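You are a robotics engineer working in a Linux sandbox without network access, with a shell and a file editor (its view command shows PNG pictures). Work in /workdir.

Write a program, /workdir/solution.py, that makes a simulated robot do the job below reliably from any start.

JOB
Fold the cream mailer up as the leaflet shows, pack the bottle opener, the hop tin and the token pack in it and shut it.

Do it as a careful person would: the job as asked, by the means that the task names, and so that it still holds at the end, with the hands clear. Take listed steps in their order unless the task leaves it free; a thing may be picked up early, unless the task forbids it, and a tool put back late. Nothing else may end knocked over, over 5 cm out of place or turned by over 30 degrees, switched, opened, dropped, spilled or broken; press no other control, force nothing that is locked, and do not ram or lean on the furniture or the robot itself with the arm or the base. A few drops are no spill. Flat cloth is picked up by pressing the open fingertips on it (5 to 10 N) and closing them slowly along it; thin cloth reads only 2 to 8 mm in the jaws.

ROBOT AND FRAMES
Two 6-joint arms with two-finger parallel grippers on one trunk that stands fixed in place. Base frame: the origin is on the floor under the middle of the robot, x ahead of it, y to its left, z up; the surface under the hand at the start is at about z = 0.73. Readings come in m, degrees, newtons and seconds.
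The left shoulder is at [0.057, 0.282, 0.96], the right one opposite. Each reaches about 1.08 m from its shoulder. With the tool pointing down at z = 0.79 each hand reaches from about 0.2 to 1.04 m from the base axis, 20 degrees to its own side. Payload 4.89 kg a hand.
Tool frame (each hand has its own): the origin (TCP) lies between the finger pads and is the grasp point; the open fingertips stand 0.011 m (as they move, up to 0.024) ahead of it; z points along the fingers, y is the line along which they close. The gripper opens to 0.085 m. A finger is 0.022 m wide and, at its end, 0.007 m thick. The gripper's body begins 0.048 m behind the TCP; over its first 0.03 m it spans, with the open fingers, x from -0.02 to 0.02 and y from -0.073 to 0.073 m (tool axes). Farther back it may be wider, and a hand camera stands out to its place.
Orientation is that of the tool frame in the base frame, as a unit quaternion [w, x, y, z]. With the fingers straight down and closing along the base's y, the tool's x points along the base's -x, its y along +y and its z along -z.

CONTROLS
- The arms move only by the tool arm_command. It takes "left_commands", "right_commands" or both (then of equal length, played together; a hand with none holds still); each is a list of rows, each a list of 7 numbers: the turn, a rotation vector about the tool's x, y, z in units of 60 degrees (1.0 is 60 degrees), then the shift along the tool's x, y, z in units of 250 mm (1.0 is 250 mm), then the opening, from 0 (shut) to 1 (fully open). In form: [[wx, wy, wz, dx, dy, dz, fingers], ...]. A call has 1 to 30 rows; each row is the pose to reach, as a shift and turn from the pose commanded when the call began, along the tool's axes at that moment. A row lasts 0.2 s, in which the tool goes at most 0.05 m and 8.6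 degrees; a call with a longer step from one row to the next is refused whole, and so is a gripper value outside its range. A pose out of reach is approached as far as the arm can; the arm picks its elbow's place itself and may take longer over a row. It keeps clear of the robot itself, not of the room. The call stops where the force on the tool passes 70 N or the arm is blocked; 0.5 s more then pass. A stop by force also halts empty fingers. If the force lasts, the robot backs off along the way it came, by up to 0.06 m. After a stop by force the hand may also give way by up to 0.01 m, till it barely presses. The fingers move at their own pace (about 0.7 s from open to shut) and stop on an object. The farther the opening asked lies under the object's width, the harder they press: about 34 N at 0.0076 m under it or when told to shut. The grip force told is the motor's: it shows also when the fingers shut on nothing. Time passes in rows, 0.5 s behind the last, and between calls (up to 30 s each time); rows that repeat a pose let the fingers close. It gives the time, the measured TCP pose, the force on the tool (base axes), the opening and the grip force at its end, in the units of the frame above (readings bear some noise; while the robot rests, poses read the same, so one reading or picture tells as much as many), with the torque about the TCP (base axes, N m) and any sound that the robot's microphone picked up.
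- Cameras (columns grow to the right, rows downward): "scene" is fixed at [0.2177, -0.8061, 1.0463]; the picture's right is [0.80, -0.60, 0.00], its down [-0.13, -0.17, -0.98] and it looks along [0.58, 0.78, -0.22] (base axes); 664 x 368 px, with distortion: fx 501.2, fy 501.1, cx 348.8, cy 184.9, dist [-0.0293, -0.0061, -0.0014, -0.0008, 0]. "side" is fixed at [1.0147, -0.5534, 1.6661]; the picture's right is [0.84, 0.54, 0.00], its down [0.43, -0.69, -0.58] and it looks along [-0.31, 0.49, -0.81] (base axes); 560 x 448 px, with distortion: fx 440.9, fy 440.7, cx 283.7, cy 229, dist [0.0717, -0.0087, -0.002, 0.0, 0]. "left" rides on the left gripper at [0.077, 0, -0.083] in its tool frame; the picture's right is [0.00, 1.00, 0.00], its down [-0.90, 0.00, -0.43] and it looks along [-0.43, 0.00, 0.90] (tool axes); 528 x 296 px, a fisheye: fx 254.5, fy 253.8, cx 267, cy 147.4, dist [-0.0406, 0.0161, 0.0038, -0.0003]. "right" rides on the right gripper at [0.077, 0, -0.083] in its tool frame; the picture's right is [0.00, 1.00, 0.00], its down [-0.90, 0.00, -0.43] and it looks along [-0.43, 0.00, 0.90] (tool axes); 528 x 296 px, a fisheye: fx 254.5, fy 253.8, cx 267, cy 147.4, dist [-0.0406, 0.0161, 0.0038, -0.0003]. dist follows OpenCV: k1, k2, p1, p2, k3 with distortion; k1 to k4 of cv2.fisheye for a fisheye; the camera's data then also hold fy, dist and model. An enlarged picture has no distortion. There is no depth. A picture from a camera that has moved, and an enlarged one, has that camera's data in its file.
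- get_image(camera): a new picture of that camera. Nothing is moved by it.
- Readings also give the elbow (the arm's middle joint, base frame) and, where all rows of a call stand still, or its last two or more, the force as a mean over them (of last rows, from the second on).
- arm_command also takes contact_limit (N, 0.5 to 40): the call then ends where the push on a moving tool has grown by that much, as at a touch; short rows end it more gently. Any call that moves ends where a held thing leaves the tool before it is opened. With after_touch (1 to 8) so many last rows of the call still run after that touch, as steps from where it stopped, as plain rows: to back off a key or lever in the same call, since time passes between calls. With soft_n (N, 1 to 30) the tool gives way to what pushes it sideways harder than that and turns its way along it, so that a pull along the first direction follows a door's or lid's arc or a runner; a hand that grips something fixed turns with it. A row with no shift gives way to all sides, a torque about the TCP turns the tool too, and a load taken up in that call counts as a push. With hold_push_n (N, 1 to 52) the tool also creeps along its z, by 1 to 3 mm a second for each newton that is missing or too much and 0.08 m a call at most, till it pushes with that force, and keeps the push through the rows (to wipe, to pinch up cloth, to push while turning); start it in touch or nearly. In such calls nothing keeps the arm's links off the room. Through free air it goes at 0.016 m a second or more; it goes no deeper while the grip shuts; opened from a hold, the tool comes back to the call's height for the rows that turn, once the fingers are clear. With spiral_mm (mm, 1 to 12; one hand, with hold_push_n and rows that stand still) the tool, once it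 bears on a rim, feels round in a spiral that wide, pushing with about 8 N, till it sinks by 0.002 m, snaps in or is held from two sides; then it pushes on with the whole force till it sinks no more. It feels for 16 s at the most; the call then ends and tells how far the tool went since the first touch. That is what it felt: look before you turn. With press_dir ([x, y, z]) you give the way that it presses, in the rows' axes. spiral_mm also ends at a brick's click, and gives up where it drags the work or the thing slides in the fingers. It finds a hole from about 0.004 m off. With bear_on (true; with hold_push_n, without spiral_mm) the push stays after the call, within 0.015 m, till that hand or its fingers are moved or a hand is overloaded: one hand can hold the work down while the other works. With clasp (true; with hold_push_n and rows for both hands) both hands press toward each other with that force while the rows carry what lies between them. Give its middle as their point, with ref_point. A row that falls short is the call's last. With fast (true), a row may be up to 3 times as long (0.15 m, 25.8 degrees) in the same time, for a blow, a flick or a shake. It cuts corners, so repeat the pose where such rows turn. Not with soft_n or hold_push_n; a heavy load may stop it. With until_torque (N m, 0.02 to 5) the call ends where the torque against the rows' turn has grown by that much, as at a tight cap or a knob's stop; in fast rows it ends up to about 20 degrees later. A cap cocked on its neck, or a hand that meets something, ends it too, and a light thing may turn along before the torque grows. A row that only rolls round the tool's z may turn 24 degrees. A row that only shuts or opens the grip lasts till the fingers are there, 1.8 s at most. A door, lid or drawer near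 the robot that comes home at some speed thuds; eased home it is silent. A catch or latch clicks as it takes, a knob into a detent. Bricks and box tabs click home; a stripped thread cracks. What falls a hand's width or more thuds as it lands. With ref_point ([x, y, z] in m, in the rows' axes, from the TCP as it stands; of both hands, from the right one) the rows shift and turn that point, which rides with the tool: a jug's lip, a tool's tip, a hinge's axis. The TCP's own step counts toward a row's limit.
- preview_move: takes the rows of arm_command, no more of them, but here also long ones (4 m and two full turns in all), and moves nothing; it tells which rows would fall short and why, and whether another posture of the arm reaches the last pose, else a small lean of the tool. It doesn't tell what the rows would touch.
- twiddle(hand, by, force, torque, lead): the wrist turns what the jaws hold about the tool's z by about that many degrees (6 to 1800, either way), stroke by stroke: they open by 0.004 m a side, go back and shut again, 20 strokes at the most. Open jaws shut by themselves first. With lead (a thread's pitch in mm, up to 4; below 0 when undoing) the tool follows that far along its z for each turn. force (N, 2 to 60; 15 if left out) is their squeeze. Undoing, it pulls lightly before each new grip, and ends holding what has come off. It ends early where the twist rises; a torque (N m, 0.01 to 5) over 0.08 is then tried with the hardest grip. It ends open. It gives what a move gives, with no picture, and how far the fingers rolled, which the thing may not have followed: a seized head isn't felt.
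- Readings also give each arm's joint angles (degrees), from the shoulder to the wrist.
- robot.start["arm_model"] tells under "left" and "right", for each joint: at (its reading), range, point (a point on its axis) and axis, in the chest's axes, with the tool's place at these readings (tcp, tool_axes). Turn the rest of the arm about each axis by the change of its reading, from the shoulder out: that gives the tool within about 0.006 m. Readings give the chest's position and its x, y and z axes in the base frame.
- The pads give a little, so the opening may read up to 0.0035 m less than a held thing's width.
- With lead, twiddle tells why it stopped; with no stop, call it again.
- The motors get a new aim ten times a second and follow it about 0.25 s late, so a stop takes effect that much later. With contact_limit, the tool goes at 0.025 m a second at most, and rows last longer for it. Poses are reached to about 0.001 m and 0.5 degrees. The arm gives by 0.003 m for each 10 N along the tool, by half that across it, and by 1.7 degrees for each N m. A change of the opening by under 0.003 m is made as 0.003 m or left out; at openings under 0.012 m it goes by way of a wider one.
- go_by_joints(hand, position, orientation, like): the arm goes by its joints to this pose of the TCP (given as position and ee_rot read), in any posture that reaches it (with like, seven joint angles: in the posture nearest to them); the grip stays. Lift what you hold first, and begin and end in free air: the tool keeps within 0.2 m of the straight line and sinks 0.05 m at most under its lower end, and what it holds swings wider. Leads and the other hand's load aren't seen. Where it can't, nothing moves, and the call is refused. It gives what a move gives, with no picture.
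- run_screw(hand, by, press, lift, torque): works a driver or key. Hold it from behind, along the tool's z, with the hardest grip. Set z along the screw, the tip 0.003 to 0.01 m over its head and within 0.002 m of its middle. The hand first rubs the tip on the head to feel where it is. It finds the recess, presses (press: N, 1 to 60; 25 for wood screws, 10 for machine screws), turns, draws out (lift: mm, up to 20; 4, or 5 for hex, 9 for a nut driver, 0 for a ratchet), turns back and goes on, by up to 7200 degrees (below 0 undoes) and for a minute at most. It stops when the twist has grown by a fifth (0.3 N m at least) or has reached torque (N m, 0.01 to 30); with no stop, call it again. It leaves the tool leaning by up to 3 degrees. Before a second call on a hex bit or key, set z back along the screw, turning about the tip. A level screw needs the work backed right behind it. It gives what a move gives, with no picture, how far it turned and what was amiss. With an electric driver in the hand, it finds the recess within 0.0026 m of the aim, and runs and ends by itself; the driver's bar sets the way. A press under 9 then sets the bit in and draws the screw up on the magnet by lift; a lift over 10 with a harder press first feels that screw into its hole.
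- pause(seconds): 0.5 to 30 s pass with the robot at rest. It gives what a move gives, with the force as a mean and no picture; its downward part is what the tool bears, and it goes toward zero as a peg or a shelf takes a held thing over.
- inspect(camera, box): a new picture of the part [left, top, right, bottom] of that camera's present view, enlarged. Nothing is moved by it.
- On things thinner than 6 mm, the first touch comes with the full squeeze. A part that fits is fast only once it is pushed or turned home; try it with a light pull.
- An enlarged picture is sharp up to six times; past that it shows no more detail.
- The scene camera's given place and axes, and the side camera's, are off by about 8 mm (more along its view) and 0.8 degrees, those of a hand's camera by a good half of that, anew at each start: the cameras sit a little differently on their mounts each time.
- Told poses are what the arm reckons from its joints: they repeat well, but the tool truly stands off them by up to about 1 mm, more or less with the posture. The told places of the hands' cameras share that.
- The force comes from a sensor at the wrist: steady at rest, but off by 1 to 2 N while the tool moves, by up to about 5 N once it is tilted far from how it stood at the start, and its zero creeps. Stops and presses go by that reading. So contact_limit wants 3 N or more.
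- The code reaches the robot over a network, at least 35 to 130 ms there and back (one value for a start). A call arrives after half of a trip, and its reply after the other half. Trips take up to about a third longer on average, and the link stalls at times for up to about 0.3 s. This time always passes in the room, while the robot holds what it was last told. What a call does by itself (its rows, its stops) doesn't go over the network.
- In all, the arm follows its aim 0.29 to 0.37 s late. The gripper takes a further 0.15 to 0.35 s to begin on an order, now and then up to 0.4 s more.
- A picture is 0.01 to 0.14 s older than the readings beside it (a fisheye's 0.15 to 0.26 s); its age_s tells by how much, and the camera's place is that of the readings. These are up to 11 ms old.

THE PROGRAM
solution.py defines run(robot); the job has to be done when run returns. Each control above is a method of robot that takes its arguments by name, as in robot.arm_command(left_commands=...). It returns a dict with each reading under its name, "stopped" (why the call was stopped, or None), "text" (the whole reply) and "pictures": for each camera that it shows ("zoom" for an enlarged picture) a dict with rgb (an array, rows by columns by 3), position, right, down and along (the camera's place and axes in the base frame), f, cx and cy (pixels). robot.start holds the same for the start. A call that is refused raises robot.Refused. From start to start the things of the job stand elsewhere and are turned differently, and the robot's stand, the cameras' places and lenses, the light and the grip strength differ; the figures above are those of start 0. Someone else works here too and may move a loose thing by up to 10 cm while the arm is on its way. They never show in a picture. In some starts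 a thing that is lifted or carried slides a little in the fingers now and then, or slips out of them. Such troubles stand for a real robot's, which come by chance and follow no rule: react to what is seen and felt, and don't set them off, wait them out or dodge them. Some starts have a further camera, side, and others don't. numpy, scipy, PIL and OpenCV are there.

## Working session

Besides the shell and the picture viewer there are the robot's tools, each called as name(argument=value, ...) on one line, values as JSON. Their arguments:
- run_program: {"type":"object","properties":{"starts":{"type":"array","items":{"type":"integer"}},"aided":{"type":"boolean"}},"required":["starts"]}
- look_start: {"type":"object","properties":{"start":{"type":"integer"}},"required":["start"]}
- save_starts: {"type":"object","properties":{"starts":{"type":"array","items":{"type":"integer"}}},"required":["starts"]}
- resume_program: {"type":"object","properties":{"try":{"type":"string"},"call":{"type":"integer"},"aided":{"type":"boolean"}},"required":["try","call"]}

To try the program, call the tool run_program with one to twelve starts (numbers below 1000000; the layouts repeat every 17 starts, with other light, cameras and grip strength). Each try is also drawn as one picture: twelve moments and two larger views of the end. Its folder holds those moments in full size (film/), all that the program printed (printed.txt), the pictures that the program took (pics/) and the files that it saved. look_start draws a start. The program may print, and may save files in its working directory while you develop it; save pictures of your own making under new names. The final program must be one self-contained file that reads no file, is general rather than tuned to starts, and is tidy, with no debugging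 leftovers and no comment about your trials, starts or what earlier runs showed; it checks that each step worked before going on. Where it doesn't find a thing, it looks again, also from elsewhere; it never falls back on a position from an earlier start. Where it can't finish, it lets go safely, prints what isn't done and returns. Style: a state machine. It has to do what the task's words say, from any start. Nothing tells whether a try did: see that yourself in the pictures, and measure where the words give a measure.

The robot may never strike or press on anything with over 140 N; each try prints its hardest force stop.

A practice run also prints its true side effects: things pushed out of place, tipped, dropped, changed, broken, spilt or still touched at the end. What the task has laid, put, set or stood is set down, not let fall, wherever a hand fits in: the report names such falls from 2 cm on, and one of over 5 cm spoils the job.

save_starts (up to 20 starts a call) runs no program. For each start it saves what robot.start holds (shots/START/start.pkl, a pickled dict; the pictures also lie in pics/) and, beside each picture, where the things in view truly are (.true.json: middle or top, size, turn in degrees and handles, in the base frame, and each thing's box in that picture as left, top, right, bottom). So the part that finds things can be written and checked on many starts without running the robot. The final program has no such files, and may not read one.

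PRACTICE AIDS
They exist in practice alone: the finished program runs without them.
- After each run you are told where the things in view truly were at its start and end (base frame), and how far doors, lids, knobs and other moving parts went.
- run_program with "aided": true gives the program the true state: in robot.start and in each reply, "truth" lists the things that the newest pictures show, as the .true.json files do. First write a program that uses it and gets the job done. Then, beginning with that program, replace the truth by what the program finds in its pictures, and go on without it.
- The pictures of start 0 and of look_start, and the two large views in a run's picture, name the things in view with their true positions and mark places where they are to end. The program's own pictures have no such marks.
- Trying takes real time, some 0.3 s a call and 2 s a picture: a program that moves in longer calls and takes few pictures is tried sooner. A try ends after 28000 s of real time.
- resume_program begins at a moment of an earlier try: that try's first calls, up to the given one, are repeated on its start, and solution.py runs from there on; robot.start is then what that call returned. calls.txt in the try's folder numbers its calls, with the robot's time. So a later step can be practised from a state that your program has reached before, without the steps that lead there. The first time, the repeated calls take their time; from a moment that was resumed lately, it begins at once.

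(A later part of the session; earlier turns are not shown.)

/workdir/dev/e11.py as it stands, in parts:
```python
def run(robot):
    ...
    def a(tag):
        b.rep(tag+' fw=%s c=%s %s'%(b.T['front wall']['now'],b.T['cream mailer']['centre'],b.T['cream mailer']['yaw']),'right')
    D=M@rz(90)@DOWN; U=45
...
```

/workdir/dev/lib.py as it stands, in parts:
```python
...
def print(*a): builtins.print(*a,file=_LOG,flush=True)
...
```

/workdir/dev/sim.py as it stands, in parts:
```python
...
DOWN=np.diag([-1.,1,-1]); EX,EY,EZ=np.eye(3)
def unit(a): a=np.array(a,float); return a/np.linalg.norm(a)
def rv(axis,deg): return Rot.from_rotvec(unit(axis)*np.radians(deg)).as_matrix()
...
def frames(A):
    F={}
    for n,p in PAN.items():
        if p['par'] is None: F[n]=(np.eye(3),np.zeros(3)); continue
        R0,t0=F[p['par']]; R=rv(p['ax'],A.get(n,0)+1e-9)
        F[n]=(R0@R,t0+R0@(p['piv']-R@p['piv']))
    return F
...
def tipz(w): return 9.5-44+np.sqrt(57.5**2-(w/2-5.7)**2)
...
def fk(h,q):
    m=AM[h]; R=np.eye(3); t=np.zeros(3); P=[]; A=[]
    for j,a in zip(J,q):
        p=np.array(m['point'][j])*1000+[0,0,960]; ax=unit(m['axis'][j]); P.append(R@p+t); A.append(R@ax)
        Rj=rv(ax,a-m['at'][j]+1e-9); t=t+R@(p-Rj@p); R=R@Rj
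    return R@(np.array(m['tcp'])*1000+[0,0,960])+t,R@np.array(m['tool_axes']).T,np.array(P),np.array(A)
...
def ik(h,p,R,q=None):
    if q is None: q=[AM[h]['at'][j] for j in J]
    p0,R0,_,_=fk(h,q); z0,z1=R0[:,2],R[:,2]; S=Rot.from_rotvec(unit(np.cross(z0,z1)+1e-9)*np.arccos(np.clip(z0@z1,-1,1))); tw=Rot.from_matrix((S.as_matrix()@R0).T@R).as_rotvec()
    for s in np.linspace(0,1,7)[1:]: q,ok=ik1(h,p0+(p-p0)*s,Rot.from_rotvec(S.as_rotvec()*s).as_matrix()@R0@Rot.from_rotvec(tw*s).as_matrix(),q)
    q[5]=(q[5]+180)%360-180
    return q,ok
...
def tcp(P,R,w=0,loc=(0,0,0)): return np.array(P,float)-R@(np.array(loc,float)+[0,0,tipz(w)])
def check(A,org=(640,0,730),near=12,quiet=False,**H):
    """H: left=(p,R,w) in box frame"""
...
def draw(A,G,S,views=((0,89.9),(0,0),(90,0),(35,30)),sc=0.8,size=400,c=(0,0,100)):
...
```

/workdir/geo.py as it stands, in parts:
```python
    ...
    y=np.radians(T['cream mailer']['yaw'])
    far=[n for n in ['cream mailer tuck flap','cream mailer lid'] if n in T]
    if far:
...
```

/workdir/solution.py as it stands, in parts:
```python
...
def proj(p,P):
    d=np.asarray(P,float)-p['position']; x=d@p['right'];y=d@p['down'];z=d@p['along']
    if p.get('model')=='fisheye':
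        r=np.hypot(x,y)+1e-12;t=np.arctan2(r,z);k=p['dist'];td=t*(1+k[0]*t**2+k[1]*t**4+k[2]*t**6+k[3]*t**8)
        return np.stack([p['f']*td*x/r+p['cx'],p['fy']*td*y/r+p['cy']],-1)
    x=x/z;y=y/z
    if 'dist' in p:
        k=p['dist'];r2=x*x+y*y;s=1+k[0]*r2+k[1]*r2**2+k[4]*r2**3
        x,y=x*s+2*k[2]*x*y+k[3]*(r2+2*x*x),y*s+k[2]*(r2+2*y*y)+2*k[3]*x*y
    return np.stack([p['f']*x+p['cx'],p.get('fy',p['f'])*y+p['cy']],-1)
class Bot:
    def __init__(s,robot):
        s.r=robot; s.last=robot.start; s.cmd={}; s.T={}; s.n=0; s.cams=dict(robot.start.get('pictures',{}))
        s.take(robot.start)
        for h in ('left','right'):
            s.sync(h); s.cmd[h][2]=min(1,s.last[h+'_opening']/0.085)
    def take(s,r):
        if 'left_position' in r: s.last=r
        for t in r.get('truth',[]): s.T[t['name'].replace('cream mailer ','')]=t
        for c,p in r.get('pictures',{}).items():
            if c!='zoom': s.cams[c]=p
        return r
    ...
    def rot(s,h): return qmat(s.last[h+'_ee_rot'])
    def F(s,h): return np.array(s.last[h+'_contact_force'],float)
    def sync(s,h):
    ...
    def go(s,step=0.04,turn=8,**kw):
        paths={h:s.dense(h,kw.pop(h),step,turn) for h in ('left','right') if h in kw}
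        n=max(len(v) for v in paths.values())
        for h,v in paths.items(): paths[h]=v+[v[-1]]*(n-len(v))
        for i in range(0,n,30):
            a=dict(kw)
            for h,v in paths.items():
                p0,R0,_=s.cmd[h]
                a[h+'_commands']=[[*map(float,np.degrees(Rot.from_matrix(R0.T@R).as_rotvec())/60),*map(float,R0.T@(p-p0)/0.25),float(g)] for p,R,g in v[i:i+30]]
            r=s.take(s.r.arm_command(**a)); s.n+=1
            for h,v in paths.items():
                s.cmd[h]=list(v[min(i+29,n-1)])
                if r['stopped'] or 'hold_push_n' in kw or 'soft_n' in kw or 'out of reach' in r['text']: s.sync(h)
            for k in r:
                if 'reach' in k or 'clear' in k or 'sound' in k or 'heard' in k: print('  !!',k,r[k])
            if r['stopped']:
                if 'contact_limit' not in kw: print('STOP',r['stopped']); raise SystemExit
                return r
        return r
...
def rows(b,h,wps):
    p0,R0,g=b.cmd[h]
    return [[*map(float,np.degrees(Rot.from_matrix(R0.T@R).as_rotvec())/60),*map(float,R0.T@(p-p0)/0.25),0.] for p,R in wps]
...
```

```bash
cd /workdir; cut -c1-420 runs/015*/log.txt
```

```text
{'stopped': None, 'text': 'every row is in reach', 'every row is in reach': '', 'pictures': {}}
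-0.15 0 0 every row is in reach
-0.15 15 0 right hand would fall short: row 24, 25 (row 24: the arm would meet the robot's body; short by 0.019 m and 0.0 degrees; no clear posture reaches the last pose from here)
-0.15 25 0 right hand would fall short: row 19, 20, 21, 22, 23, 24, 25 (row 19: the arm would meet the robot's body; short by 0.005 m and 0.0 degrees; no clear posture reaches the last pose from here)
-0.15 40 0 right hand would fall short: row 19, 20, 21, 22, 23, 24, 25 (row 19: the arm would meet the robot's body; short by 0.021 m and 0.0 degrees; no clear posture reaches the last pose from here)
-0.15 50 0 right hand would fall short: row 11, 12, 13, 14, 15, 16, 17, 18, 19, 20, 21, 22, 23, 24, 25 (row 11: the arm would meet the robot's body; short by 0.023 m and 0.0 degrees; no clear posture reaches the last pose from here)
-0.15 15 30 right hand would fall short: row 17, 18, 19, 20, 21, 22, 23, 24, 25 (row 17: the arm would meet the robot's body; short by 0.021 m and 0.0 degrees; no clear posture reaches the last pose from here)
-0.15 25 30 right hand would fall short: row 14, 15, 16, 17, 18, 19, 20, 21, 22, 23, 24, 25 (row 14: the arm would meet the robot's body; short by 0.004 m and 0.0 degrees; no clear posture reaches the last pose from here)
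-0.15 40 30 right hand would fall short: row 12, 13, 14, 15, 16, 17, 18, 19, 20, 21, 22, 23, 24, 25 (row 12: the arm would meet the robot's body; short by 0.015 m and 0.0 degrees; no clear posture reaches the last pose from here)
-0.15 0 50 right hand would fall short: row 18, 19, 20, 21, 22, 23, 24, 25 (row 18: the arm would meet the robot's body; short by 0.008 m and 0.0 degrees; no clear posture reaches the last pose from here; it does with the tool turned by [-11.0, 7.0, 8.0] degrees about th
-0.15 15 50 right hand would fall short: row 14, 15, 16, 17, 18, 19, 20, 21, 22, 23, 24, 25 (row 14: the arm would meet the robot's body; short by 0.011 m and 0.0 degrees; no clear posture reaches the last pose from here)
-0.15 -20 40 right hand would fall short: row 24, 25 (row 24: the arm would meet the robot's body; short by 0.02 m and 0.0 degrees; another posture of the arm reaches the last pose)
-0.15 0 65 right hand would fall short: row 19, 20, 21, 22, 23, 24, 25 (row 19: the arm would meet the robot's body; short by 0.013 m and 0.0 degrees; no clear posture reaches the last pose from here; it does with the tool turned by [-21.0, 9.0, 19.0] degrees about the b
0 0 0 every row is in reach
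0 15 0 right hand would fall short: row 24, 25 (row 24: the arm would meet the robot's body; short by 0.004 m and 0.0 degrees; no clear posture reaches the last pose from here)
0 25 0 right hand would fall short: row 19, 20, 21, 22, 23, 24, 25 (row 19: the arm would meet the robot's body; short by 0.005 m and 0.0 degrees; no clear posture reaches the last pose from here)
0 40 0 right hand would fall short: row 19, 20, 21, 22, 23, 24, 25 (row 19: the arm would meet the robot's body; short by 0.021 m and 0.0 degrees; no clear posture reaches the last pose from here)
0 50 0 right hand would fall short: row 11, 12, 13, 14, 15, 16, 17, 18, 19, 20, 21, 22, 23, 24, 25 (row 11: the arm would meet the robot's body; short by 0.009 m and 0.0 degrees; no clear posture reaches the last pose from here)
0 15 30 right hand would fall short: row 20, 21, 22, 23, 24, 25 (row 20: the arm would meet the robot's body; short by 0.005 m and 0.0 degrees; no clear posture reaches the last pose from here)
0 25 30 right hand would fall short: row 19, 20, 21, 22, 23, 24, 25 (row 19: the arm would meet the robot's body; short by 0.006 m and 0.0 degrees; no clear posture reaches the last pose from here)
0 40 30 right hand would fall short: row 13, 14, 15, 16, 17, 18, 19, 20, 21, 22, 23, 24, 25 (row 13: the arm would meet the robot's body; short by 0.021 m and 0.0 degrees; no clear posture reaches the last pose from here)
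0 0 50 right hand would fall short: row 22, 23, 24, 25 (row 22: the arm would meet the robot's body; short by 0.021 m and 0.0 degrees; no clear posture reaches the last pose from here; it does with the tool turned by [-11.0, 7.0, 8.0] degrees about the base axes)
0 15 50 right hand would fall short: row 17, 18, 19, 20, 21, 22, 23, 24, 25 (row 17: the arm would meet the robot's body; short by 0.019 m and 0.0 degrees; no clear posture reaches the last pose from here)
0 -20 40 every row is in reach
0 0 65 right hand would fall short: row 19, 20, 21, 22, 23, 24, 25 (row 19: the arm would meet the robot's body; short by 0.016 m and 0.0 degrees; no clear posture reaches the last pose from here; it does with the tool turned by [-21.0, 9.0, 19.0] degrees about the b
0.12 0 0 every row is in reach
0.12 15 0 right hand would fall short: row 24, 25 (row 24: the arm would meet the robot's body; short by 0.004 m and 0.0 degrees; no clear posture reaches the last pose from here)
0.12 25 0 right hand would fall short: row 19, 20, 21, 22, 23, 24, 25 (row 19: the arm would meet the robot's body; short by 0.005 m and 0.0 degrees; no clear posture reaches the last pose from here)
0.12 40 0 right hand would fall short: row 19, 20, 21, 22, 23, 24, 25 (row 19: the arm would meet the robot's body; short by 0.021 m and 0.0 degrees; no clear posture reaches the last pose from here)
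0.12 50 0 right hand would fall short: row 12, 13, 14, 15, 16, 17, 18, 19, 20, 21, 22, 23, 24, 25 (row 12: the arm would meet the robot's body; short by 0.015 m and 0.0 degrees; no clear posture reaches the last pose from here)
0.12 15 30 right hand would fall short: row 20, 21, 22, 23, 24, 25 (row 20: the arm would meet the robot's body; short by 0.006 m and 0.0 degrees; no clear posture reaches the last pose from here)
0.12 25 30 right hand would fall short: row 19, 20, 21, 22, 23, 24, 25 (row 19: the arm would meet the robot's body; short by 0.006 m and 0.0 degrees; no clear posture reaches the last pose from here)
0.12 40 30 right hand would fall short: row 13, 14, 15, 16, 17, 18, 19, 20, 21, 22, 23, 24, 25 (row 13: the arm would meet the robot's body; short by 0.01 m and 0.0 degrees; no clear posture reaches the last pose from here)
0.12 0 50 right hand would fall short: row 21, 22, 23, 24, 25 (row 21: the arm would meet the robot's body; short by 0.015 m and 0.0 degrees; no clear posture reaches the last pose from here; it does with the tool turned by [-11.0, 7.0, 8.0] degrees about the base axes)
0.12 15 50 right hand would fall short: row 18, 19, 20, 21, 22, 23, 24, 25 (row 18: the arm would meet the robot's body; short by 0.021 m and 0.0 degrees; no clear posture reaches the last pose from here)
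0.12 -20 40 every row is in reach
0.12 0 65 right hand would fall short: row 21, 22, 23, 24, 25 (row 21: the arm would meet the robot's body; short by 0.014 m and 0.0 degrees; no clear posture reaches the last pose from here; it does with the tool turned by [-21.0, 9.0, 19.0] degrees about the base axes
19.409235954284668
```

```bash
cd /workdir && cat > t.py <<'EOF'
exec(open('dev/sim.py').read())
import re
for l in open('runs/015_start1/log.txt'):
    m=re.match(r'(\S+) (\S+) (\S+) right hand.*\(row (\d+).*short by (\S+) m',l)
    if not m: continue
    y,tx,ty,row,sh=map(float,m.groups()); x=660-20*(row-1)+10
    R=rv(EX,ty+1e-9)@rv(EY,-tx+1e-9)@DOWN; p=tcp((x,y*1000,725),R); q,ok=ik('right',p,R); _,_,P,A=fk('right',q)
    print(y,tx,ty,'x',x,'w1',P[3],'w1b',P[4],'w2',p-R[:,2]*242,'cam',p+R@[77,0,-83],np.round(q).astype(int))
EOF
python3 t.py
```

```text
-0.15 15.0 0.0 x 210.0 w1 [ 161.4 -309.4  962.1] w1b [  71.9 -219.3  962.1] w2 [ 141.5 -150.   980.7] cam [ 108.3 -150.   807.2] [ 45  22 159 192 101  44]
-0.15 25.0 0.0 x 310.0 w1 [ 198.5 -307.9  929.4] w1b [ 122.6 -206.1  929.4] w2 [ 198.1 -150.   964.9] cam [ 195.5 -150.   788.3] [ 37  33 155 208 105  34]
-0.15 40.0 0.0 x 310.0 w1 [ 169.1 -300.7  876.9] w1b [  79.2 -211.   876.9] w2 [ 139.8 -150.   927.8] cam [ 183.1 -150.   756.5] [ 45  50 155 235 117  38]
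-0.15 50.0 0.0 x 470.0 w1 [ 268.5 -294.8  822.9] w1b [ 206.3 -184.1  822.9] w2 [ 267.2 -150.   895.2] cam [ 339.5 -150.   734. ] [ 29  56 140 242 112  20]
-0.15 15.0 30.0 x 350.0 w1 [ 191.2 -408.3  915.1] w1b [ 186.7 -281.4  915.1] w2 [ 281.5 -277.8  946.4] cam [ 248.3 -191.1  796.2] [  2  42 161 221  62  11]
-0.15 25.0 30.0 x 410.0 w1 [ 220.  -402.4  882.9] w1b [ 211.7 -275.7  883. ] w2 [ 298.1 -270.   932.8] cam [ 295.5 -181.6  779.8] [  4  48 155 234  65  17]
-0.15 40.0 30.0 x 450.0 w1 [ 230.3 -387.3  828.4] w1b [ 211.5 -261.7  828.5] w2 [ 279.8 -251.4  900.6] cam [ 323.1 -165.7  752.3] [  9  61 149 257  74  27]
-0.15 0.0 50.0 x 330.0 w1 [ 205.  -451.1  924.3] w1b [ 237.6 -328.4  924.3] w2 [ 330.  -352.8  895.2] cam [ 253. -231.  793.] [-15  36 159 178  42 -22]
-0.15 15.0 50.0 x 410.0 w1 [ 217.1 -448.1  874.9] w1b [ 245.  -324.3  875. ] w2 [ 341.5 -345.9  889.4] cam [ 308.3 -213.   777.8] [-13  51 155 214  39  -2]
-0.15 -20.0 40.0 x 210.0 w1 [ 200.7 -427.4  964.3] w1b [ 213.7 -301.1  964.3] w2 [ 300.5 -309.9  915.6] cam [ 173.8 -230.8  821.3] [ -6  21 161 153  56 -22]
-0.15 0.0 65.0 x 310.0 w1 [ 189.1 -473.3  904.4] w1b [ 243.4 -358.5  904.4] w2 [ 310.  -389.9  836.9] cam [ 233.  -245.8  769.7] [-25  45 159 161  35 -48]
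0.0 15.0 0.0 x 210.0 w1 [ 203.9 -148.6  967.8] w1b [ 93.1 -86.6 967.8] w2 [141.5  -0.  980.7] cam [108.3  -0.  807.2] [ 61  26 136 170 103  60]
0.0 25.0 0.0 x 310.0 w1 [ 244.5 -152.6  938.7] w1b [141.6 -78.2 938.7] w2 [198.1  -0.  964.9] cam [195.5  -0.  788.3] [ 54  32 133 181 110  51]
0.0 40.0 0.0 x 310.0 w1 [ 205.9 -142.7  890.5] w1b [ 94.9 -81.  890.5] w2 [139.8  -0.  927.8] cam [183.1  -0.  756.5] [ 61  41 134 197 124  54]
0.0 50.0 0.0 x 470.0 w1 [ 307.4 -143.4  832.5] w1b [214.4 -57.  832.5] w2 [267.2  -0.  895.2] cam [339.5  -0.  734. ] [ 47  52 123 214 124  35]
0.0 15.0 30.0 x 290.0 w1 [ 230.4 -281.   895.2] w1b [ 153.3 -180.   895.3] w2 [ 221.5 -127.8  946.4] cam [188.3 -41.1 796.2] [ 37  40 148 219  77  45]
0.0 25.0 30.0 x 310.0 w1 [ 223.  -267.3  871. ] w1b [ 139.2 -171.9  871. ] w2 [ 198.1 -120.   932.8] cam [195.5 -31.6 779.8] [ 41  46 146 230  86  49]
0.0 40.0 30.0 x 430.0 w1 [ 283.1 -242.8  826.2] w1b [ 206.6 -141.4  826.3] w2 [ 259.8 -101.4  900.6] cam [303.1 -15.7 752.3] [ 37  53 135 236  95  46]
0.0 0.0 50.0 x 250.0 w1 [ 210.2 -354.4  855.8] w1b [ 164.5 -235.9  855.8] w2 [ 250.  -202.8  895.2] cam [173. -81. 793.] [ 21  56 153 232  44  31]
0.0 15.0 50.0 x 350.0 w1 [ 252.1 -342.   826.8] w1b [ 208.3 -222.8  826.8] w2 [ 281.5 -195.9  889.4] cam [248.3 -63.  777.8] [ 20  57 145 241  53  41]
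0.0 0.0 65.0 x 310.0 w1 [ 239.8 -381.3  802.1] w1b [ 217.8 -256.2  802.1] w2 [ 310.  -239.9  836.9] cam [233.  -95.8 769.7] [ 10  65 146 231  27  23]
0.12 15.0 0.0 x 210.0 w1 [220.1 -21.1 970.5] w1b [103.1  28.2 970.5] w2 [141.5 120.  980.7] cam [108.3 120.  807.2] [ 67  34 117 157 104  66]
0.12 25.0 0.0 x 310.0 w1 [263.8 -26.3 943.5] w1b [152.   33.9 943.5] w2 [198.1 120.  964.9] cam [195.5 120.  788.3] [ 62  39 114 165 112  59]
0.12 40.0 0.0 x 310.0 w1 [220.5 -16.9 897.4] w1b [103.3  32.  897.4] w2 [139.8 120.  927.8] cam [183.1 120.  756.5] [ 67  44 115 177 126  61]
0.12 50.0 0.0 x 450.0 w1 [308.7 -19.6 841.3] w1b [201.9  49.1 841.3] w2 [247.2 120.  895.2] cam [319.5 120.  734. ] [ 57  54 107 194 130  45]
0.12 15.0 30.0 x 290.0 w1 [ 267.2 -153.2  892.5] w1b [168.6 -73.2 892.6] w2 [221.5  -7.8 946.4] cam [188.3  78.9 796.2] [ 51  41 130 204  84  57]
0.12 25.0 30.0 x 310.0 w1 [ 254.9 -138.2  871.5] w1b [152.  -63.8 871.5] w2 [198.1   0.  932.8] cam [195.5  88.4 779.8] [ 54  45 129 212  94  59]
0.12 40.0 30.0 x 430.0 w1 [ 311.7 -116.1  828. ] w1b [215.4 -33.3 828. ] w2 [259.8  18.6 900.6] cam [303.1 104.3 752.3] [ 49  53 119 219 104  54]
0.12 0.0 50.0 x 270.0 w1 [ 285.8 -232.3  835.7] w1b [ 207.1 -132.7  835.7] w2 [270.  -82.8 895.2] cam [193.  39. 793.] [ 38  51 134 222  53  51]
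0.12 15.0 50.0 x 330.0 w1 [ 291.3 -216.8  815.8] w1b [ 209.7 -119.5  815.8] w2 [261.5 -75.9 889.4] cam [228.3  57.  777.8] [ 40  55 131 233  66  58]
0.12 0.0 65.0 x 270.0 w1 [ 286.5 -261.5  760.5] w1b [ 216.3 -155.6  760.5] w2 [ 270.  -119.9  836.9] cam [193.   24.2 769.7] [ 34  65 131 246  41  57]
```

```bash
cd /workdir && cat >> dev/sim.py <<'EOF'
def T(tx=0,ty=0,roll=0): return rv(EX,ty+1e-9)@rv(EY,-tx+1e-9)@DOWN@rv(EZ,roll+1e-9)
def padpts(w=0): 
    return np.array([[x,y,tipz(w)] for x in(-11,11) for y in(-w/2-7.5,w/2+7.5)])
def touch(P,n,R,w=0):
    """TCP so that the tip lies on the plane through P with normal n (tip centre over P)"""
    n=unit(n); p=tcp(P,R,w); d=((padpts(w)@R.T+p-P)@n).min(); return p-d*n
def push(A,pan,x,y,R,w=0):
    Rp,t=frames(A)[pan]; return (touch(Rp@np.array([x,y,0.])+t,-Rp[:,2],R,w),R,w)
def hold(x,y,R,w=0): return (touch(np.array([x,y,3.]),EZ,R,w),R,w)
EOF
cat > t.py <<'EOF'
exec(open('dev/sim.py').read())
ims=[]
for org in((430,0,730),(640,0,730)):
  print('ORG',org)
  H=hold(5,10,T(0,-28))
  for th,R in((30,T(20,10)),(60,T(20,10)),(90,T(25,15)),(132,T(25,20))):
    A=dict(F=th); print('F',th); G,S=check(A,org,left=H,right=push(A,'F',-110,-30,R))
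  ims.append(draw(A,G,S))
  H=hold(-10,0,T(20,-25))
  for th,R in((20,T(0,45)),(60,T(0,45)),(100,T(-10,45))):
    A=dict(F=80,B=th,lid=5); print('B',th); G,S=check(A,org,left=H,right=push(A,'wR',195,-135,R))
  H=hold(-10,160,T(0,-25))
  for th,R in((100,T(-10,45)),(132,T(-10,45))):
    A=dict(F=80,B=th,lid=5); print('B2',th); G,S=check(A,org,left=H,right=push(A,'lid',170,-20,R))
ims.append(draw(A,G,S))
cv2.imwrite('m.png',np.vstack(ims[1:]))
EOF
time python3 t.py
```

```text
ORG (430, 0, 730)
F 30
  l q[ 21  32 129 171  64  23] low pad 3 arm 147 | pad/base 0.0, fol/base 5.4
  r q[ 44  27 142 190  97  44] low pad 11 arm 166 | pad/F -1.5, fol/F -1.4
  HH 41 (cam-cpl) AA 171 AG 123
F 60
  l q[ 21  32 129 171  64  23] low pad 3 arm 147 | pad/base 0.0, fol/base 5.4
  r q[ 42  23 141 185  96  43] low pad 32 arm 175 | pad/F -1.5, fol/F -0.5
  HH 38 (cam-cpl) AA 165 AG 119
F 90
  l q[ 21  32 129 171  64  23] low pad 3 arm 147 | pad/base 0.0, fol/base 5.4
  r q[ 40  25 143 196  95  42] low pad 43 arm 175 | pad/F -0.0, fol/F 4.8
  HH 44 (cam-cpl) AA 171 AG 108
F 132
  l q[ 21  32 129 171  64  23] low pad 3 arm 147 | pad/base 0.0, fol/base 5.4, spr/F 3.9
  r q[ 33  29 142 202  89  38] low pad 36 arm 162 | pad/F -0.0, fol/F 7.1
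  HH 36 (cpl-fol) AA 158 AG 93
B 20
  l q[ 31  36 136 202  80  38] low pad 3 arm 132 | pad/base 0.0, fol/base 6.0, body/F 3.8
  r q[ -4  36 113 145  45  -5] low pad 38 arm 148 | pad/wR -1.5, fol/wR -1.3
  HH 210 (cpl-cam) AA 345 AG 287
B 60
  l q[ 31  36 136 202  80  38] low pad 3 arm 132 | pad/base 0.0, fol/base 6.0, body/F 3.8
  r q[ -4  23 121 139  45  -6] low pad 109 arm 175 | pad/wR -1.5, fol/wR -1.3
  HH 187 (cpl-pad) AA 344 AG 258
B 100
  l q[ 31  36 136 202  80  38] low pad 3 arm 132 | pad/base 0.0, fol/base 6.0, body/F 3.8
  r q[ -4  13 125 121  47 -15] low pad 128 arm 175 | pad/wR -0.0, fol/wR 4.4
  HH 131 (cpl-pad) AA 324 AG 205
B2 100
  l q[  2  23 142 166  65   2] low pad 3 arm 152 | pad/oL 0.5, pad/tL -0.0, pad/iL 5.8, fol/oL 7.2, fol/tL 6.2, fol/iL 5.8
  r q[ 10  23 121 140  44   4] low pad 104 arm 175 | pad/lid 0.0, fol/lid 4.0, cam/flap -0.2, body/wR 10.7
  HH 162 (drv-pad) AA 345 AG 238
B2 132
  l q[  2  23 142 166  65   2] low pad 3 arm 152 | pad/oL 0.5, pad/tL -0.0, pad/iL 5.8, fol/oL 7.2, fol/tL 6.2, fol/iL 5.8, cpl/wL 0.2
  r q[ 11  22 130 149  44   5] low pad 81 arm 175 | pad/lid 0.0, fol/lid 4.0
  HH 154 (drv-pad) AA 333 AG 238
ORG (640, 0, 730)
F 30
  l q[ 14  44  98 149  63  16] low pad 3 arm 147 | pad/base 0.0, fol/base 5.4
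  r q[ 27  35 121 178  91  29] low pad 11 arm 166 | pad/F -1.5, fol/F -1.4
  HH 41 (cam-cpl) AA 157 AG 123
F 60
  l q[ 14  44  98 149  63  16] low pad 3 arm 147 | pad/base 0.0, fol/base 5.4
  r q[ 27  32 119 174  90  28] low pad 32 arm 175 | pad/F -1.5, fol/F -0.5
  HH 38 (cam-cpl) AA 154 AG 119
F 90
  l q[ 14  44  98 149  63  16] low pad 3 arm 147 | pad/base 0.0, fol/base 5.4
  r q[ 25  33 120 182  88  28] low pad 43 arm 175 | pad/F -0.0, fol/F 4.8
  HH 44 (cam-cpl) AA 166 AG 108
F 132
  l q[ 14  44  98 149  63  16] low pad 3 arm 147 | pad/base 0.0, fol/base 5.4, spr/F 3.9
  r q[ 21  37 117 185  82  27] low pad 36 arm 164 | pad/F -0.0, fol/F 7.1
  HH 36 (cpl-fol) AA 158 AG 93
B 20
  l q[ 20  44 110 181  75  28] low pad 3 arm 136 | pad/base 0.0, fol/base 6.0, body/F 3.8
  r q[ -3  56  71 124  45  -4] low pad 38 arm 148 | pad/wR -1.5, fol/wR -1.3
  HH 210 (cpl-cam) AA 346 AG 287
B 60
  l q[ 20  44 110 181  75  28] low pad 3 arm 136 | pad/base 0.0, fol/base 6.0, body/F 3.8
  r q[ -3  44  83 123  45  -4] low pad 109 arm 175 | pad/wR -1.5, fol/wR -1.3
  HH 187 (cpl-pad) AA 346 AG 258
B 100
  l q[ 20  44 110 181  75  28] low pad 3 arm 136 | pad/base 0.0, fol/base 6.0, body/F 3.8
  r q[ -3  36  89 109  47 -14] low pad 128 arm 175 | pad/wR -0.0, fol/wR 4.4
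  HH 131 (cpl-pad) AA 324 AG 205
B2 100
  l q[  1  37 109 147  65   2] low pad 3 arm 152 | pad/oL 0.5, pad/tL -0.0, pad/iL 5.8, fol/oL 7.2, fol/tL 6.2, fol/iL 5.8
  r q[  7  42  85 120  45   0] low pad 104 arm 175 | pad/lid 0.0, fol/lid 4.0, cam/flap -0.2, body/wR 10.7
  HH 162 (drv-pad) AA 345 AG 238
B2 132
  l q[  1  37 109 147  65   2] low pad 3 arm 152 | pad/oL 0.5, pad/tL -0.0, pad/iL 5.8, fol/oL 7.2, fol/tL 6.2, fol/iL 5.8, cpl/wL 0.2
  r q[  7  39  96 128  45   0] low pad 81 arm 175 | pad/lid 0.0, fol/lid 4.0
  HH 154 (drv-pad) AA 333 AG 238
real	0m1.890s
user	0m1.740s
sys	0m0.139s
```

```bash
cd /workdir && cat > dev/core.py <<'EOF'
import numpy as np, cv2
from scipy.spatial.transform import Rotation as Rot
EX,EY,EZ=np.eye(3); DOWN=np.diag([-1.,1,-1]); TABLE=730.
HAND={1:'left',-1:'right'}
def unit(a): a=np.array(a,float); return a/np.linalg.norm(a)
def rv(axis,deg): return Rot.from_rotvec(np.array(axis,float)*np.radians(deg)).as_matrix()
def rz(d): return rv(EZ,d)
def ori(tx=0,ty=0,roll=0): return rv(EX,ty)@rv(EY,-tx)@DOWN@rz(roll)
def tipz(w): return np.sqrt(57.5**2-(w/2-5.7)**2)-34.5
def tool(P,R,w=0,loc=(0,0,0)): return (np.array(P,float)-R@(np.array(loc,float)+[0,0,tipz(w)]),R,w)
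def touch(P,n,R,w=0,gap=0):
    n=unit(n); d=11*abs(R[:,0]@n)+(w/2+7.5)*abs(R[:,1]@n)
    return tool(np.array(P,float)+(d+gap)*n,R,w)
def shift(pose,d,w=None): return (pose[0]+np.array(d,float),pose[1],pose[2] if w is None else w)
def proj(p,P):
    d=np.asarray(P,float)/1000-p['position']; x=d@p['right'];y=d@p['down'];z=d@p['along']
    if p.get('model')=='fisheye':
        r=np.hypot(x,y)+1e-12;t=np.arctan2(r,z);k=p['dist'];td=t*(1+k[0]*t**2+k[1]*t**4+k[2]*t**6+k[3]*t**8)
        return np.stack([p['f']*td*x/r+p['cx'],p['fy']*td*y/r+p['cy']],-1)
    x=x/z;y=y/z
    if 'dist' in p:
        k=p['dist'];r2=x*x+y*y;s=1+k[0]*r2+k[1]*r2**2+k[4]*r2**3
        x,y=x*s+2*k[2]*x*y+k[3]*(r2+2*x*x),y*s+k[2]*(r2+2*y*y)+2*k[3]*x*y
    return np.stack([p['f']*x+p['cx'],p.get('fy',p['f'])*y+p['cy']],-1)
PANELS={'F':('base',(-61.6,0),EY),'B':('base',(61.6,0),-EY),'lid':('B',(124.5,0),-EY),'flap':('lid',(244,0),-EY)}
for s,k in((1,'L'),(-1,'R')):
    for n,par,y in(('eF','F',100),('eB','B',100),('o','base',103.2),('t','o'+k,166.3),('i','t'+k,173.2),('w','lid',92)): PANELS[n+k]=(par,(0,y*s),EX*s)
SIDE={1:'L',-1:'R'}
def panel(A,n):
    if n=='base': return np.eye(3),np.zeros(3)
    par,piv,ax=PANELS[n]; R0,t0=panel(A,par); R=rv(ax,A.get(n,0)); piv=np.array([*piv,1.5])
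    return R0@R,t0+R0@(piv-R@piv)
def at(A,n,x,y,z=1.5): R,t=panel(A,n); return R@np.array([x,y,z],float)+t
def push(A,n,x,y,R,w=0,gap=0): return touch(at(A,n,x,y,0),-panel(A,n)[0][:,2],R,w,gap)
class Box:
    def __init__(s,x,y,yaw): s.x,s.y,s.yaw=x,y,yaw; s.o=np.array([x,y,TABLE]); s.M=rz(yaw)
    def pt(s,P): return np.asarray(P,float)@s.M.T+s.o
    def __call__(s,pose): return (s.pt(pose[0]),s.M@pose[1],pose[2])
    def __repr__(s): return 'Box(%.1f,%.1f,%.1f)'%(s.x,s.y,s.yaw)
class Halt(Exception): pass
class Rig:
    def __init__(s,robot):
        s.r=robot; s.cmd={}; s.loose=set(); s.T={}; s.n=0; s.cams={}; s.take(robot.start)
        for h in HAND: s.cmd[h]=(s.pos(h),s.rot(h),0 if s.gap(h)<6 else min(85,s.gap(h))); s.loose.add(h)
    def take(s,r):
        if 'left_position' in r: s.last=r
        for t in r.get('truth',[]): s.T[t['name'].replace('cream mailer ','')]=dict(t,n=s.n)
        for c,p in r.get('pictures',{}).items(): s.cams[c]=p
        return r
    def pos(s,h): return np.array(s.last[HAND[h]+'_position'],float)*1000
    def rot(s,h): q=s.last[HAND[h]+'_ee_rot']; return Rot.from_quat([*q[1:],q[0]]).as_matrix()
    def force(s,h): return np.array(s.last[HAND[h]+'_contact_force'],float)
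    def gap(s,h): return s.last[HAND[h]+'_opening']*1000
    def go(s,paths,step=48,turn=8.3,**kw):
        n=max(len(v) for v in paths.values()); cur={h:s.cmd[h] for h in paths}; rows={h:[] for h in paths}
        for i in range(n):
            to={h:v[min(i,len(v)-1)] for h,v in paths.items()}
            w={h:Rot.from_matrix(cur[h][1].T@to[h][1]).as_rotvec() for h in paths}
            m=int(np.ceil(max(1,*(np.linalg.norm(to[h][0]-cur[h][0])/step for h in paths),*(np.degrees(np.linalg.norm(w[h]))/turn for h in paths))-1e-6))
            for h in paths: rows[h]+=[(cur[h][0]+(to[h][0]-cur[h][0])*k/m,cur[h][1]@Rot.from_rotvec(w[h]*k/m).as_matrix(),to[h][2]) for k in range(1,m+1)]
            cur=to
        for i in range(0,len(rows[h]),30):
            a=dict(kw)
            for h,v in rows.items():
                p0,R0,_=s.cmd[h]
                a[HAND[h]+'_commands']=[[*map(float,np.degrees(Rot.from_matrix(R0.T@R).as_rotvec())/60),*map(float,R0.T@(p-p0)/250),float(w/85)] for p,R,w in v[i:i+30]]
            s.n+=1; r=s.take(s.r.arm_command(**a)); short='out of reach' in r['text']
            for h,v in rows.items():
                s.cmd[h]=v[i:i+30][-1]
                lost=r['stopped'] or short or 'hold_push_n' in kw or 'soft_n' in kw
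                if lost or h in s.loose: s.cmd[h]=(s.pos(h),s.rot(h),s.cmd[h][2]); s.loose.discard(h)
                if lost: s.loose.add(h)
            for k in r:
                if 'reach' in k or 'clear' in k or 'sound' in k or 'heard' in k or 'microphone' in k: log('  !!',k,r[k])
            if r['stopped']:
                if 'contact_limit' not in kw: raise Halt(r['stopped'])
                break
        return r
    def wait(s,t): s.n+=1; return s.take(s.r.pause(seconds=t))
    def bear(s,h,n=18):
        return s.go({h:[s.cmd[h]]*2},hold_push_n=n,bear_on=True,press_dir=list(map(float,s.cmd[h][1].T@-EZ)))
    def zoom(s,cam,P,half,name=None):
        if cam not in s.cams: s.n+=1; s.take(s.r.get_image(camera=cam))
        p=s.cams[cam]; u=proj(p,P); H,W=p['rgb'].shape[:2]
        w=half*p['f']/np.linalg.norm(np.array(P)-p['position']*1000); hh=w*H/W
        box=[int(max(0,u[0]-w)),int(max(0,u[1]-hh)),int(min(W,u[0]+w)),int(min(H,u[1]+hh))]
        s.n+=1; r=s.take(s.r.inspect(camera=cam,box=box))
        if name: cv2.imwrite('z_%03d_%s.png'%(s.n,name),r['pictures']['zoom']['rgb'][...,::-1])
        return r['pictures']['zoom']
# ---- dev only
import builtins
np.set_printoptions(precision=1,suppress=True,linewidth=200)
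_LOG=open('log.txt','w') if not __import__('os').path.exists('mk.sh') else __import__('sys').stdout
def log(*a): builtins.print(*a,file=_LOG,flush=True)
TN={'front wall':'F','back wall':'B','lid':'lid','tuck flap':'flap'}
for s,k in(('left','L'),('right','R')): TN.update({s+' front ear':'eF'+k,s+' back ear':'eB'+k,s+' outer wall':'o'+k,s+' wall top':'t'+k,s+' inner wall':'i'+k,s+' lid wing':'w'+k})
def angles(g): return {v:g.T[k]['now'] for k,v in TN.items() if k in g.T}
def true_box(g):
    t=g.T['cream mailer']; c=np.array(t['centre'])*1000; yaw=t['yaw']+90
    P=[];Q=[]
    for k,v in TN.items():
        if k in g.T and g.T[k]['n']==t['n']:
            A=angles(g); par,piv,ax=PANELS[v]; pv={'eF':-93,'eB':93,'w':182}.get(v[:-1],0) if piv[0]==0 else piv[0]
            if v[0] in 'oti' or v in('F','B'): P.append(at(A,par,pv,piv[1])[:2]); Q.append(np.array(g.T[k]['pivot'][:2])*1000)
    if len(P)>=3 and t['tilt']<2:
        P=np.array([[0,0]]+P);Q=np.array([c[:2]]+Q); a=P-P.mean(0); b=Q-Q.mean(0)
        y=np.degrees(np.arctan2((a[:,0]*b[:,1]-a[:,1]*b[:,0]).sum(),(a*b).sum())); yaw=yaw+np.clip((y-yaw+180)%360-180,-.5,.5)
        c=Q.mean(0)-rz(yaw)[:2,:2]@P.mean(0)
    return Box(c[0],c[1],(yaw+180)%360-180)
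def rep(g,tag,keys=None):
    t=g.T.get('cream mailer',{}); old=getattr(g,'old',{}); A=angles(g)
    ch=' '.join('%s=%.0f'%(k,v) for k,v in A.items() if abs(v-old.get(k,0))>=1.5 or (keys and k in keys.split()))
    g.old={k:(v if abs(v-old.get(k,0))>=1.5 else old.get(k,0)) for k,v in A.items()}
    log('%d t%.0f %s | %s | c%s y%s t%s | L%s R%s o%.1f/%.1f'%(g.n,g.last['clock'],tag,ch,(np.array(t.get('centre',[0]))*1000).astype(int),t.get('yaw',0)+90,t.get('tilt'),np.round(g.force(1)).astype(int),np.round(g.force(-1)).astype(int),g.gap(1),g.gap(-1)))
def main(robot,f):
    g=Rig(robot)
    try: f(g)
    except Halt as e: log('HALT',e); rep(g,'halt'); g.zoom('scene',true_box(g).pt((0,0,60)),220,'halt')
    log(angles(g))
EOF
cat > dev/steps.py <<'EOF'
def snap(g,b,name,cam='scene',z=50,half=240): g.zoom(cam,b.pt((20,0,z)),half,name)
def cage(g,a,b):
    def pose(B,s,gap,z): return B(tool((-s*(74.5+gap),s*(164.5+gap),z),DOWN))
    g.go({s:[pose(a,s,4,60),pose(a,s,4,6)] for s in HAND})
    g.go({s:[pose(a,s,4,0),pose(a,s,0.5,0)] for s in HAND},step=8); rep(g,'caged')
    n=int(max(np.hypot(b.x-a.x,b.y-a.y)/25,abs(b.yaw-a.yaw)/6))+1
    mid=[Box(a.x+(b.x-a.x)*k/n,a.y+(b.y-a.y)*k/n,a.yaw+(b.yaw-a.yaw)*k/n) for k in range(1,n+1)]
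    g.go({s:[pose(m,s,0.5,0) for m in mid]+[pose(b,s,0.5,0)] for s in HAND}); rep(g,'moved')
    g.go({s:[pose(b,s,3,1),pose(b,s,3,60)] for s in HAND}); rep(g,'up')
def hold(x,y,R,z=0): return touch((x,y,3+z),EZ,R)
def ramp(P,R,s=20):
    """the narrow side of the shut fingers (tool -x) carries point P, s mm above the tip"""
    return tool(P,R,0,(-11,0,-s))
def front_wall(g,b):
    RH=ori(0,-28); RP=ori(20,10); Y=-30
    edge=lambda th: at({'F':th},'F',-124.5,Y,0)
    g.go({1:[b(hold(8,10,RH,60)),b(hold(8,10,RH,3))],-1:[b(shift(ramp(edge(0),RP),(-25,0,90))),b(shift(ramp(edge(0),RP),(-10,0,0)))]})
    g.bear(1,20); rep(g,'hold')
    g.go({-1:[b(shift(ramp(edge(0),RP),(0,0,-12)))]+[b(ramp(edge(t),RP)) for t in(0,10,20,30)]},step=10); rep(g,'F30','F')
    g.go({-1:[b(ramp(edge(t),RP)) for t in(40,50,60,70)]}); rep(g,'F70','F')
    g.go({-1:[b(push({'F':t},'F',-108,Y,ori(20+(t-80)/10,10+(t-80)/5))) for t in(80,90,100,110,120,127,132,132)]}); rep(g,'F132','F')
    g.wait(10); rep(g,'dwell','F')
    g.go({-1:[b(push({'F':t},'F',-108,Y,ori(22,20))) for t in(110,90,70)]+[b(shift(push({'F':70},'F',-108,Y,ori(22,20)),(-10,-40,60)))]}); rep(g,'rel','F')
    g.go({1:[b(hold(8,10,RH,100))]}); rep(g,'free','F')
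def pinch(s,th,w,y=0,r=30,z=0,lean=0):
    """grip on the front wall standing at th degrees, tip r mm from its crease"""
    R=rv(EY,th-90)@ori(0,-s*lean,s*90)
    return tool(at({'F':th},'F',-61.6-r,y)+[0,0,z],R,3)[:2]+(w,)
def back_wall(g,b):
    RP=ori(0,40,90); X=196; Y=-146
    under=lambda A,s=12: ramp2(at(A,'wR',X,Y,0),RP,s)
    ramp2=lambda P,R,s: tool(P,R,0,(11,0,-s))
    low=touch((X-8,Y+3,1.5),EZ,RP)
    g.go({1:[b(pinch(1,80,30,25,110)),b(pinch(1,80,30,25))],-1:[b(shift(low,(0,-60,80))),b(shift(low,(0,-30,10)))]})
    g.go({1:[b(pinch(1,80,0,25))]}); rep(g,'pinch','F')
    for z,th in((40,75),(80,65),(80,55)):
        g.go({1:[b(pinch(1,th,0,25,z=z))]},step=25); rep(g,'lift%d wing%s'%(z,g.T.get('right lid wing',{}).get('centre')),'F B lid flap')
    snap(g,b,'lift')
    g.go({1:[b(pinch(1,80,0,25,z=1))]},step=25); rep(g,'down','F')
    g.go({1:[b(pinch(1,80,30,25,z=1)),b(pinch(1,80,30,25,110))]}); rep(g,'open','F')
EOF
cat > mk.sh <<'EOF'
#!/bin/bash
cat dev/core.py dev/steps.py "$@" > solution.py
python3 -m py_compile solution.py
EOF
cat > dev/e13.py <<'EOF'
def job(g):
    a=true_box(g); b=Box(490+92,60,0); log(a)
    cage(g,a,b); snap(g,b,'cage','side',half=330); log(true_box(g))
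    front_wall(g,b); log(true_box(g))
    back_wall(g,b)
def run(robot): main(robot,job)
EOF
./mk.sh dev/e13.py; python3 -c "
exec(open('dev/core.py').read())
print(ori(0,40,90),ori(0,0,90))"
```

```text
[[-0.   1.   0. ]
 [ 0.8  0.   0.6]
 [ 0.6  0.  -0.8]] [[-0.  1.  0.]
 [ 1.  0.  0.]
 [ 0.  0. -1.]]
```

run_program(starts=[1], aided=true)

```text
start 1: the program ran to its end; ended at 42 s after 21 calls; force stops 0; side effects: none; picture: runs/016_start1/film.png
truly, at the start (base frame, m): cream mailer middle [0.666, 0.11, 0.731], turned -88.0 degrees; bottle opener middle [0.716, 0.437, 0.739], turned 91.0 degrees; cream mailer inside top [0.67, 0.11, 0.733], turned -88.0 degrees; hop tin middle [0.805, 0.394, 0.739], turned -58.0 degrees; token pack middle [0.705, -0.196, 0.739], turned -145.0 degrees; cream mailer left inner wall middle [0.66, 0.314, 0.731], turned to 0.0 degrees (shut 90.0, open 0.0); cream mailer left wall top middle [0.661, 0.279, 0.731], turned to 0.0 degrees (shut 90.0, open 0.0); cream mailer right front ear middle [0.578, -0.02, 0.731], turned to -0.0 degrees (shut 90.0, open 0.0); cream mailer left outer wall middle [0.662, 0.245, 0.731], turned to 0.0 degrees (shut 90.0, open 0.0); cream mailer right wall top middle [0.671, -0.06, 0.731], turned to 0.0 degrees (shut 90.0, open 0.0); cream mailer left front ear middle [0.57, 0.234, 0.731], turned to -0.0 degrees (shut 90.0, open 0.0); cream mailer right inner wall middle [0.672, -0.095, 0.731], turned to 0.0 degrees (shut 90.0, open 0.0); cream mailer left back ear middle [0.754, 0.24, 0.731], turned to 0.0 degrees (shut 90.0, open 0.0); cream mailer right outer wall middle [0.67, -0.025, 0.731], turned to 0.0 degrees (shut 90.0, open 0.0); cream mailer front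 wall middle [0.573, 0.107, 0.731], turned to 0.0 degrees (shut 90.0, open 0.0); cream mailer left lid wing middle [0.848, 0.23, 0.731], turned to 0.0 degrees (shut 90.0, open 0.0)
truly, at the end (base frame, m): cream mailer middle [0.583, 0.06, 0.732], turned -90.0 degrees; bottle opener middle [0.716, 0.437, 0.739], turned 91.0 degrees; cream mailer inside top [0.587, 0.06, 0.733], turned -90.0 degrees; hop tin middle [0.805, 0.394, 0.739], turned -58.0 degrees; token pack middle [0.705, -0.196, 0.739], turned -145.0 degrees; cream mailer right lid wing middle [0.768, -0.057, 0.732], turned to 0.1 degrees (shut 90.0, open 0.0); cream mailer front wall middle [0.513, 0.06, 0.761], turned to 72.5 degrees (shut 90.0, open 0.0); cream mailer right back ear middle [0.674, -0.068, 0.732], turned to 0.1 degrees (shut 90.0, open 0.0); cream mailer left front ear middle [0.514, 0.188, 0.76], turned to 0.2 degrees (shut 90.0, open 0.0); cream mailer right front ear middle [0.512, -0.067, 0.76], turned to 0.1 degrees (shut 90.0, open 0.0); cream mailer lid middle [0.768, 0.059, 0.732], turned to 0.0 degrees (shut 90.0, open 0.0); cream mailer right wall top middle [0.582, -0.11, 0.732], turned to 0.0 degrees (shut 90.0, open 0.0); cream mailer right inner wall middle [0.582, -0.144, 0.732], turned to 0.0 degrees (shut 90.0, open 0.0); cream mailer left outer wall middle [0.584, 0.195, 0.732], turned to 0.4 degrees (shut 90.0, open 0.0); cream mailer right outer wall middle [0.583, -0.075, 0.732], turned to 0.1 degrees (shut 90.0, open 0.0); cream mailer tuck flap middle [0.856, 0.058, 0.732], turned to 0.0 degrees (shut 90.0, open 0.0)
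truly, parts that move: cream mailer left inner wall turns from 90 (shut) to 0 (open) degrees: 0 at the start, 0 to 0 on the way, -0 at the end; cream mailer left wall top turns from 90 (shut) to 0 (open) degrees: 0 at the start, 0 to 0 on the way, -0 at the end; cream mailer right front ear turns from 90 (shut) to 0 (open) degrees: -0 at the start, -0 to 0.1 on the way, 0.1 at the end; cream mailer left outer wall turns from 90 (shut) to 0 (open) degrees: 0 at the start, 0 to 0.4 on the way, 0.4 at the end; cream mailer right wall top turns from 90 (shut) to 0 (open) degrees: 0 at the start, 0 to 0.1 on the way, 0 at the end; cream mailer left front ear turns from 90 (shut) to 0 (open) degrees: -0 at the start, -0 to 0.2 on the way, 0.2 at the end; cream mailer right inner wall turns from 90 (shut) to 0 (open) degrees: 0 at the start, 0 to 0 on the way, 0 at the end; cream mailer left back ear turns from 90 (shut) to 0 (open) degrees: 0 at the start, 0 to 0.3 on the way, 0.3 at the end
```

```bash
cd /workdir; cut -c1-250 runs/016*/log.txt; ls runs/016*/
```

```text
Box(665.9,109.7,1.7)
2 t4 caged |  | c[666 110 731] y2.0 t0 | L[-1  1  2] R[ 1 -1  4] o0.0/0.0
3 t5 moved |  | c[586  60 732] y-1.0 t0 | L[0 0 0] R[2 1 3] o0.0/0.0
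4 t7 up |  | c[586  60 732] y-1.0 t0 | L[ 0 -1  0] R[0 0 0] o0.0/0.0
Box(585.8,60.0,-1.1)
7 t10 hold |  | c[586  60 731] y-1.0 t0 | L[-4  0 15] R[0 0 0] o0.0/0.0
8 t13 F30 | F=19 | c[588  60 731] y-1.0 t0 | L[ 0  1 19] R[-4 -2 -3] o0.0/0.0
9 t14 F70 | F=62 | c[589  60 731] y0.0 t0 | L[ 2  1 19] R[-4  1  0] o0.0/0.0
10 t17 F132 | F=123 | c[590  60 731] y0.0 t0 | L[ 2  1 19] R[-4 -1  2] o0.0/0.0
11 t27 dwell | F=123 | c[589  60 731] y0.0 t0 | L[ 2  1 19] R[-3 -2  2] o0.0/0.0
12 t29 rel | F=72 | c[589  60 731] y0.0 t0 | L[ 2  2 18] R[0 0 0] o0.0/0.0
13 t30 free | F=72 | c[589  60 731] y0.0 t0 | L[-1  0  0] R[ 0 -1  0] o0.0/0.0
Box(588.7,60.1,-0.3)
15 t35 pinch | F=79 | c[584  60 731] y0.0 t0 | L[1 0 3] R[0 0 0] o2.7/0.0
16 t36 lift40 wing[0.767, -0.057, 0.744] | F=68 B=0 lid=1 | c[583  60 764] y0.0 t7 | L[ 0 -1  0] R[0 0 1] o2.7/0.0
17 t37 lift80 wing[0.762, -0.057, 0.756] | F=52 B=0 lid=1 | c[582  60 797] y0.0 t13 | L[-1 -1  0] R[0 0 1] o2.7/0.0
18 t38 lift80 wing[0.763, -0.057, 0.756] | F=42 B=0 lid=1 | c[582  59 797] y0.0 t13 | L[-2 -1  0] R[0 0 1] o2.7/0.0
20 t40 down | F=79 | c[584  60 732] y0.0 t0 | L[-1  0  1] R[-1  1  1] o2.7/0.0
21 t42 open | F=72 | c[583  60 732] y0.0 t0 | L[ 0 -1  0] R[-1  0  1] o30.0/0.0
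{'F': 72.5, 'B': 0.1, 'lid': 0.0, 'flap': 0.0, 'eFL': 0.2, 'eBL': 0.3, 'oL': 0.4, 'tL': -0.0, 'iL': -0.0, 'wL': 0.0, 'eFR': 0.1, 'eBR': 0.1, 'oR': 0.1, 'tR': 0.0, 'iR': 0.0, 'wR': 0.1}
calls.txt
film
film.png
log.txt
pics
printed.txt
solution.py
z_005_cage.png
z_019_lift.png
```

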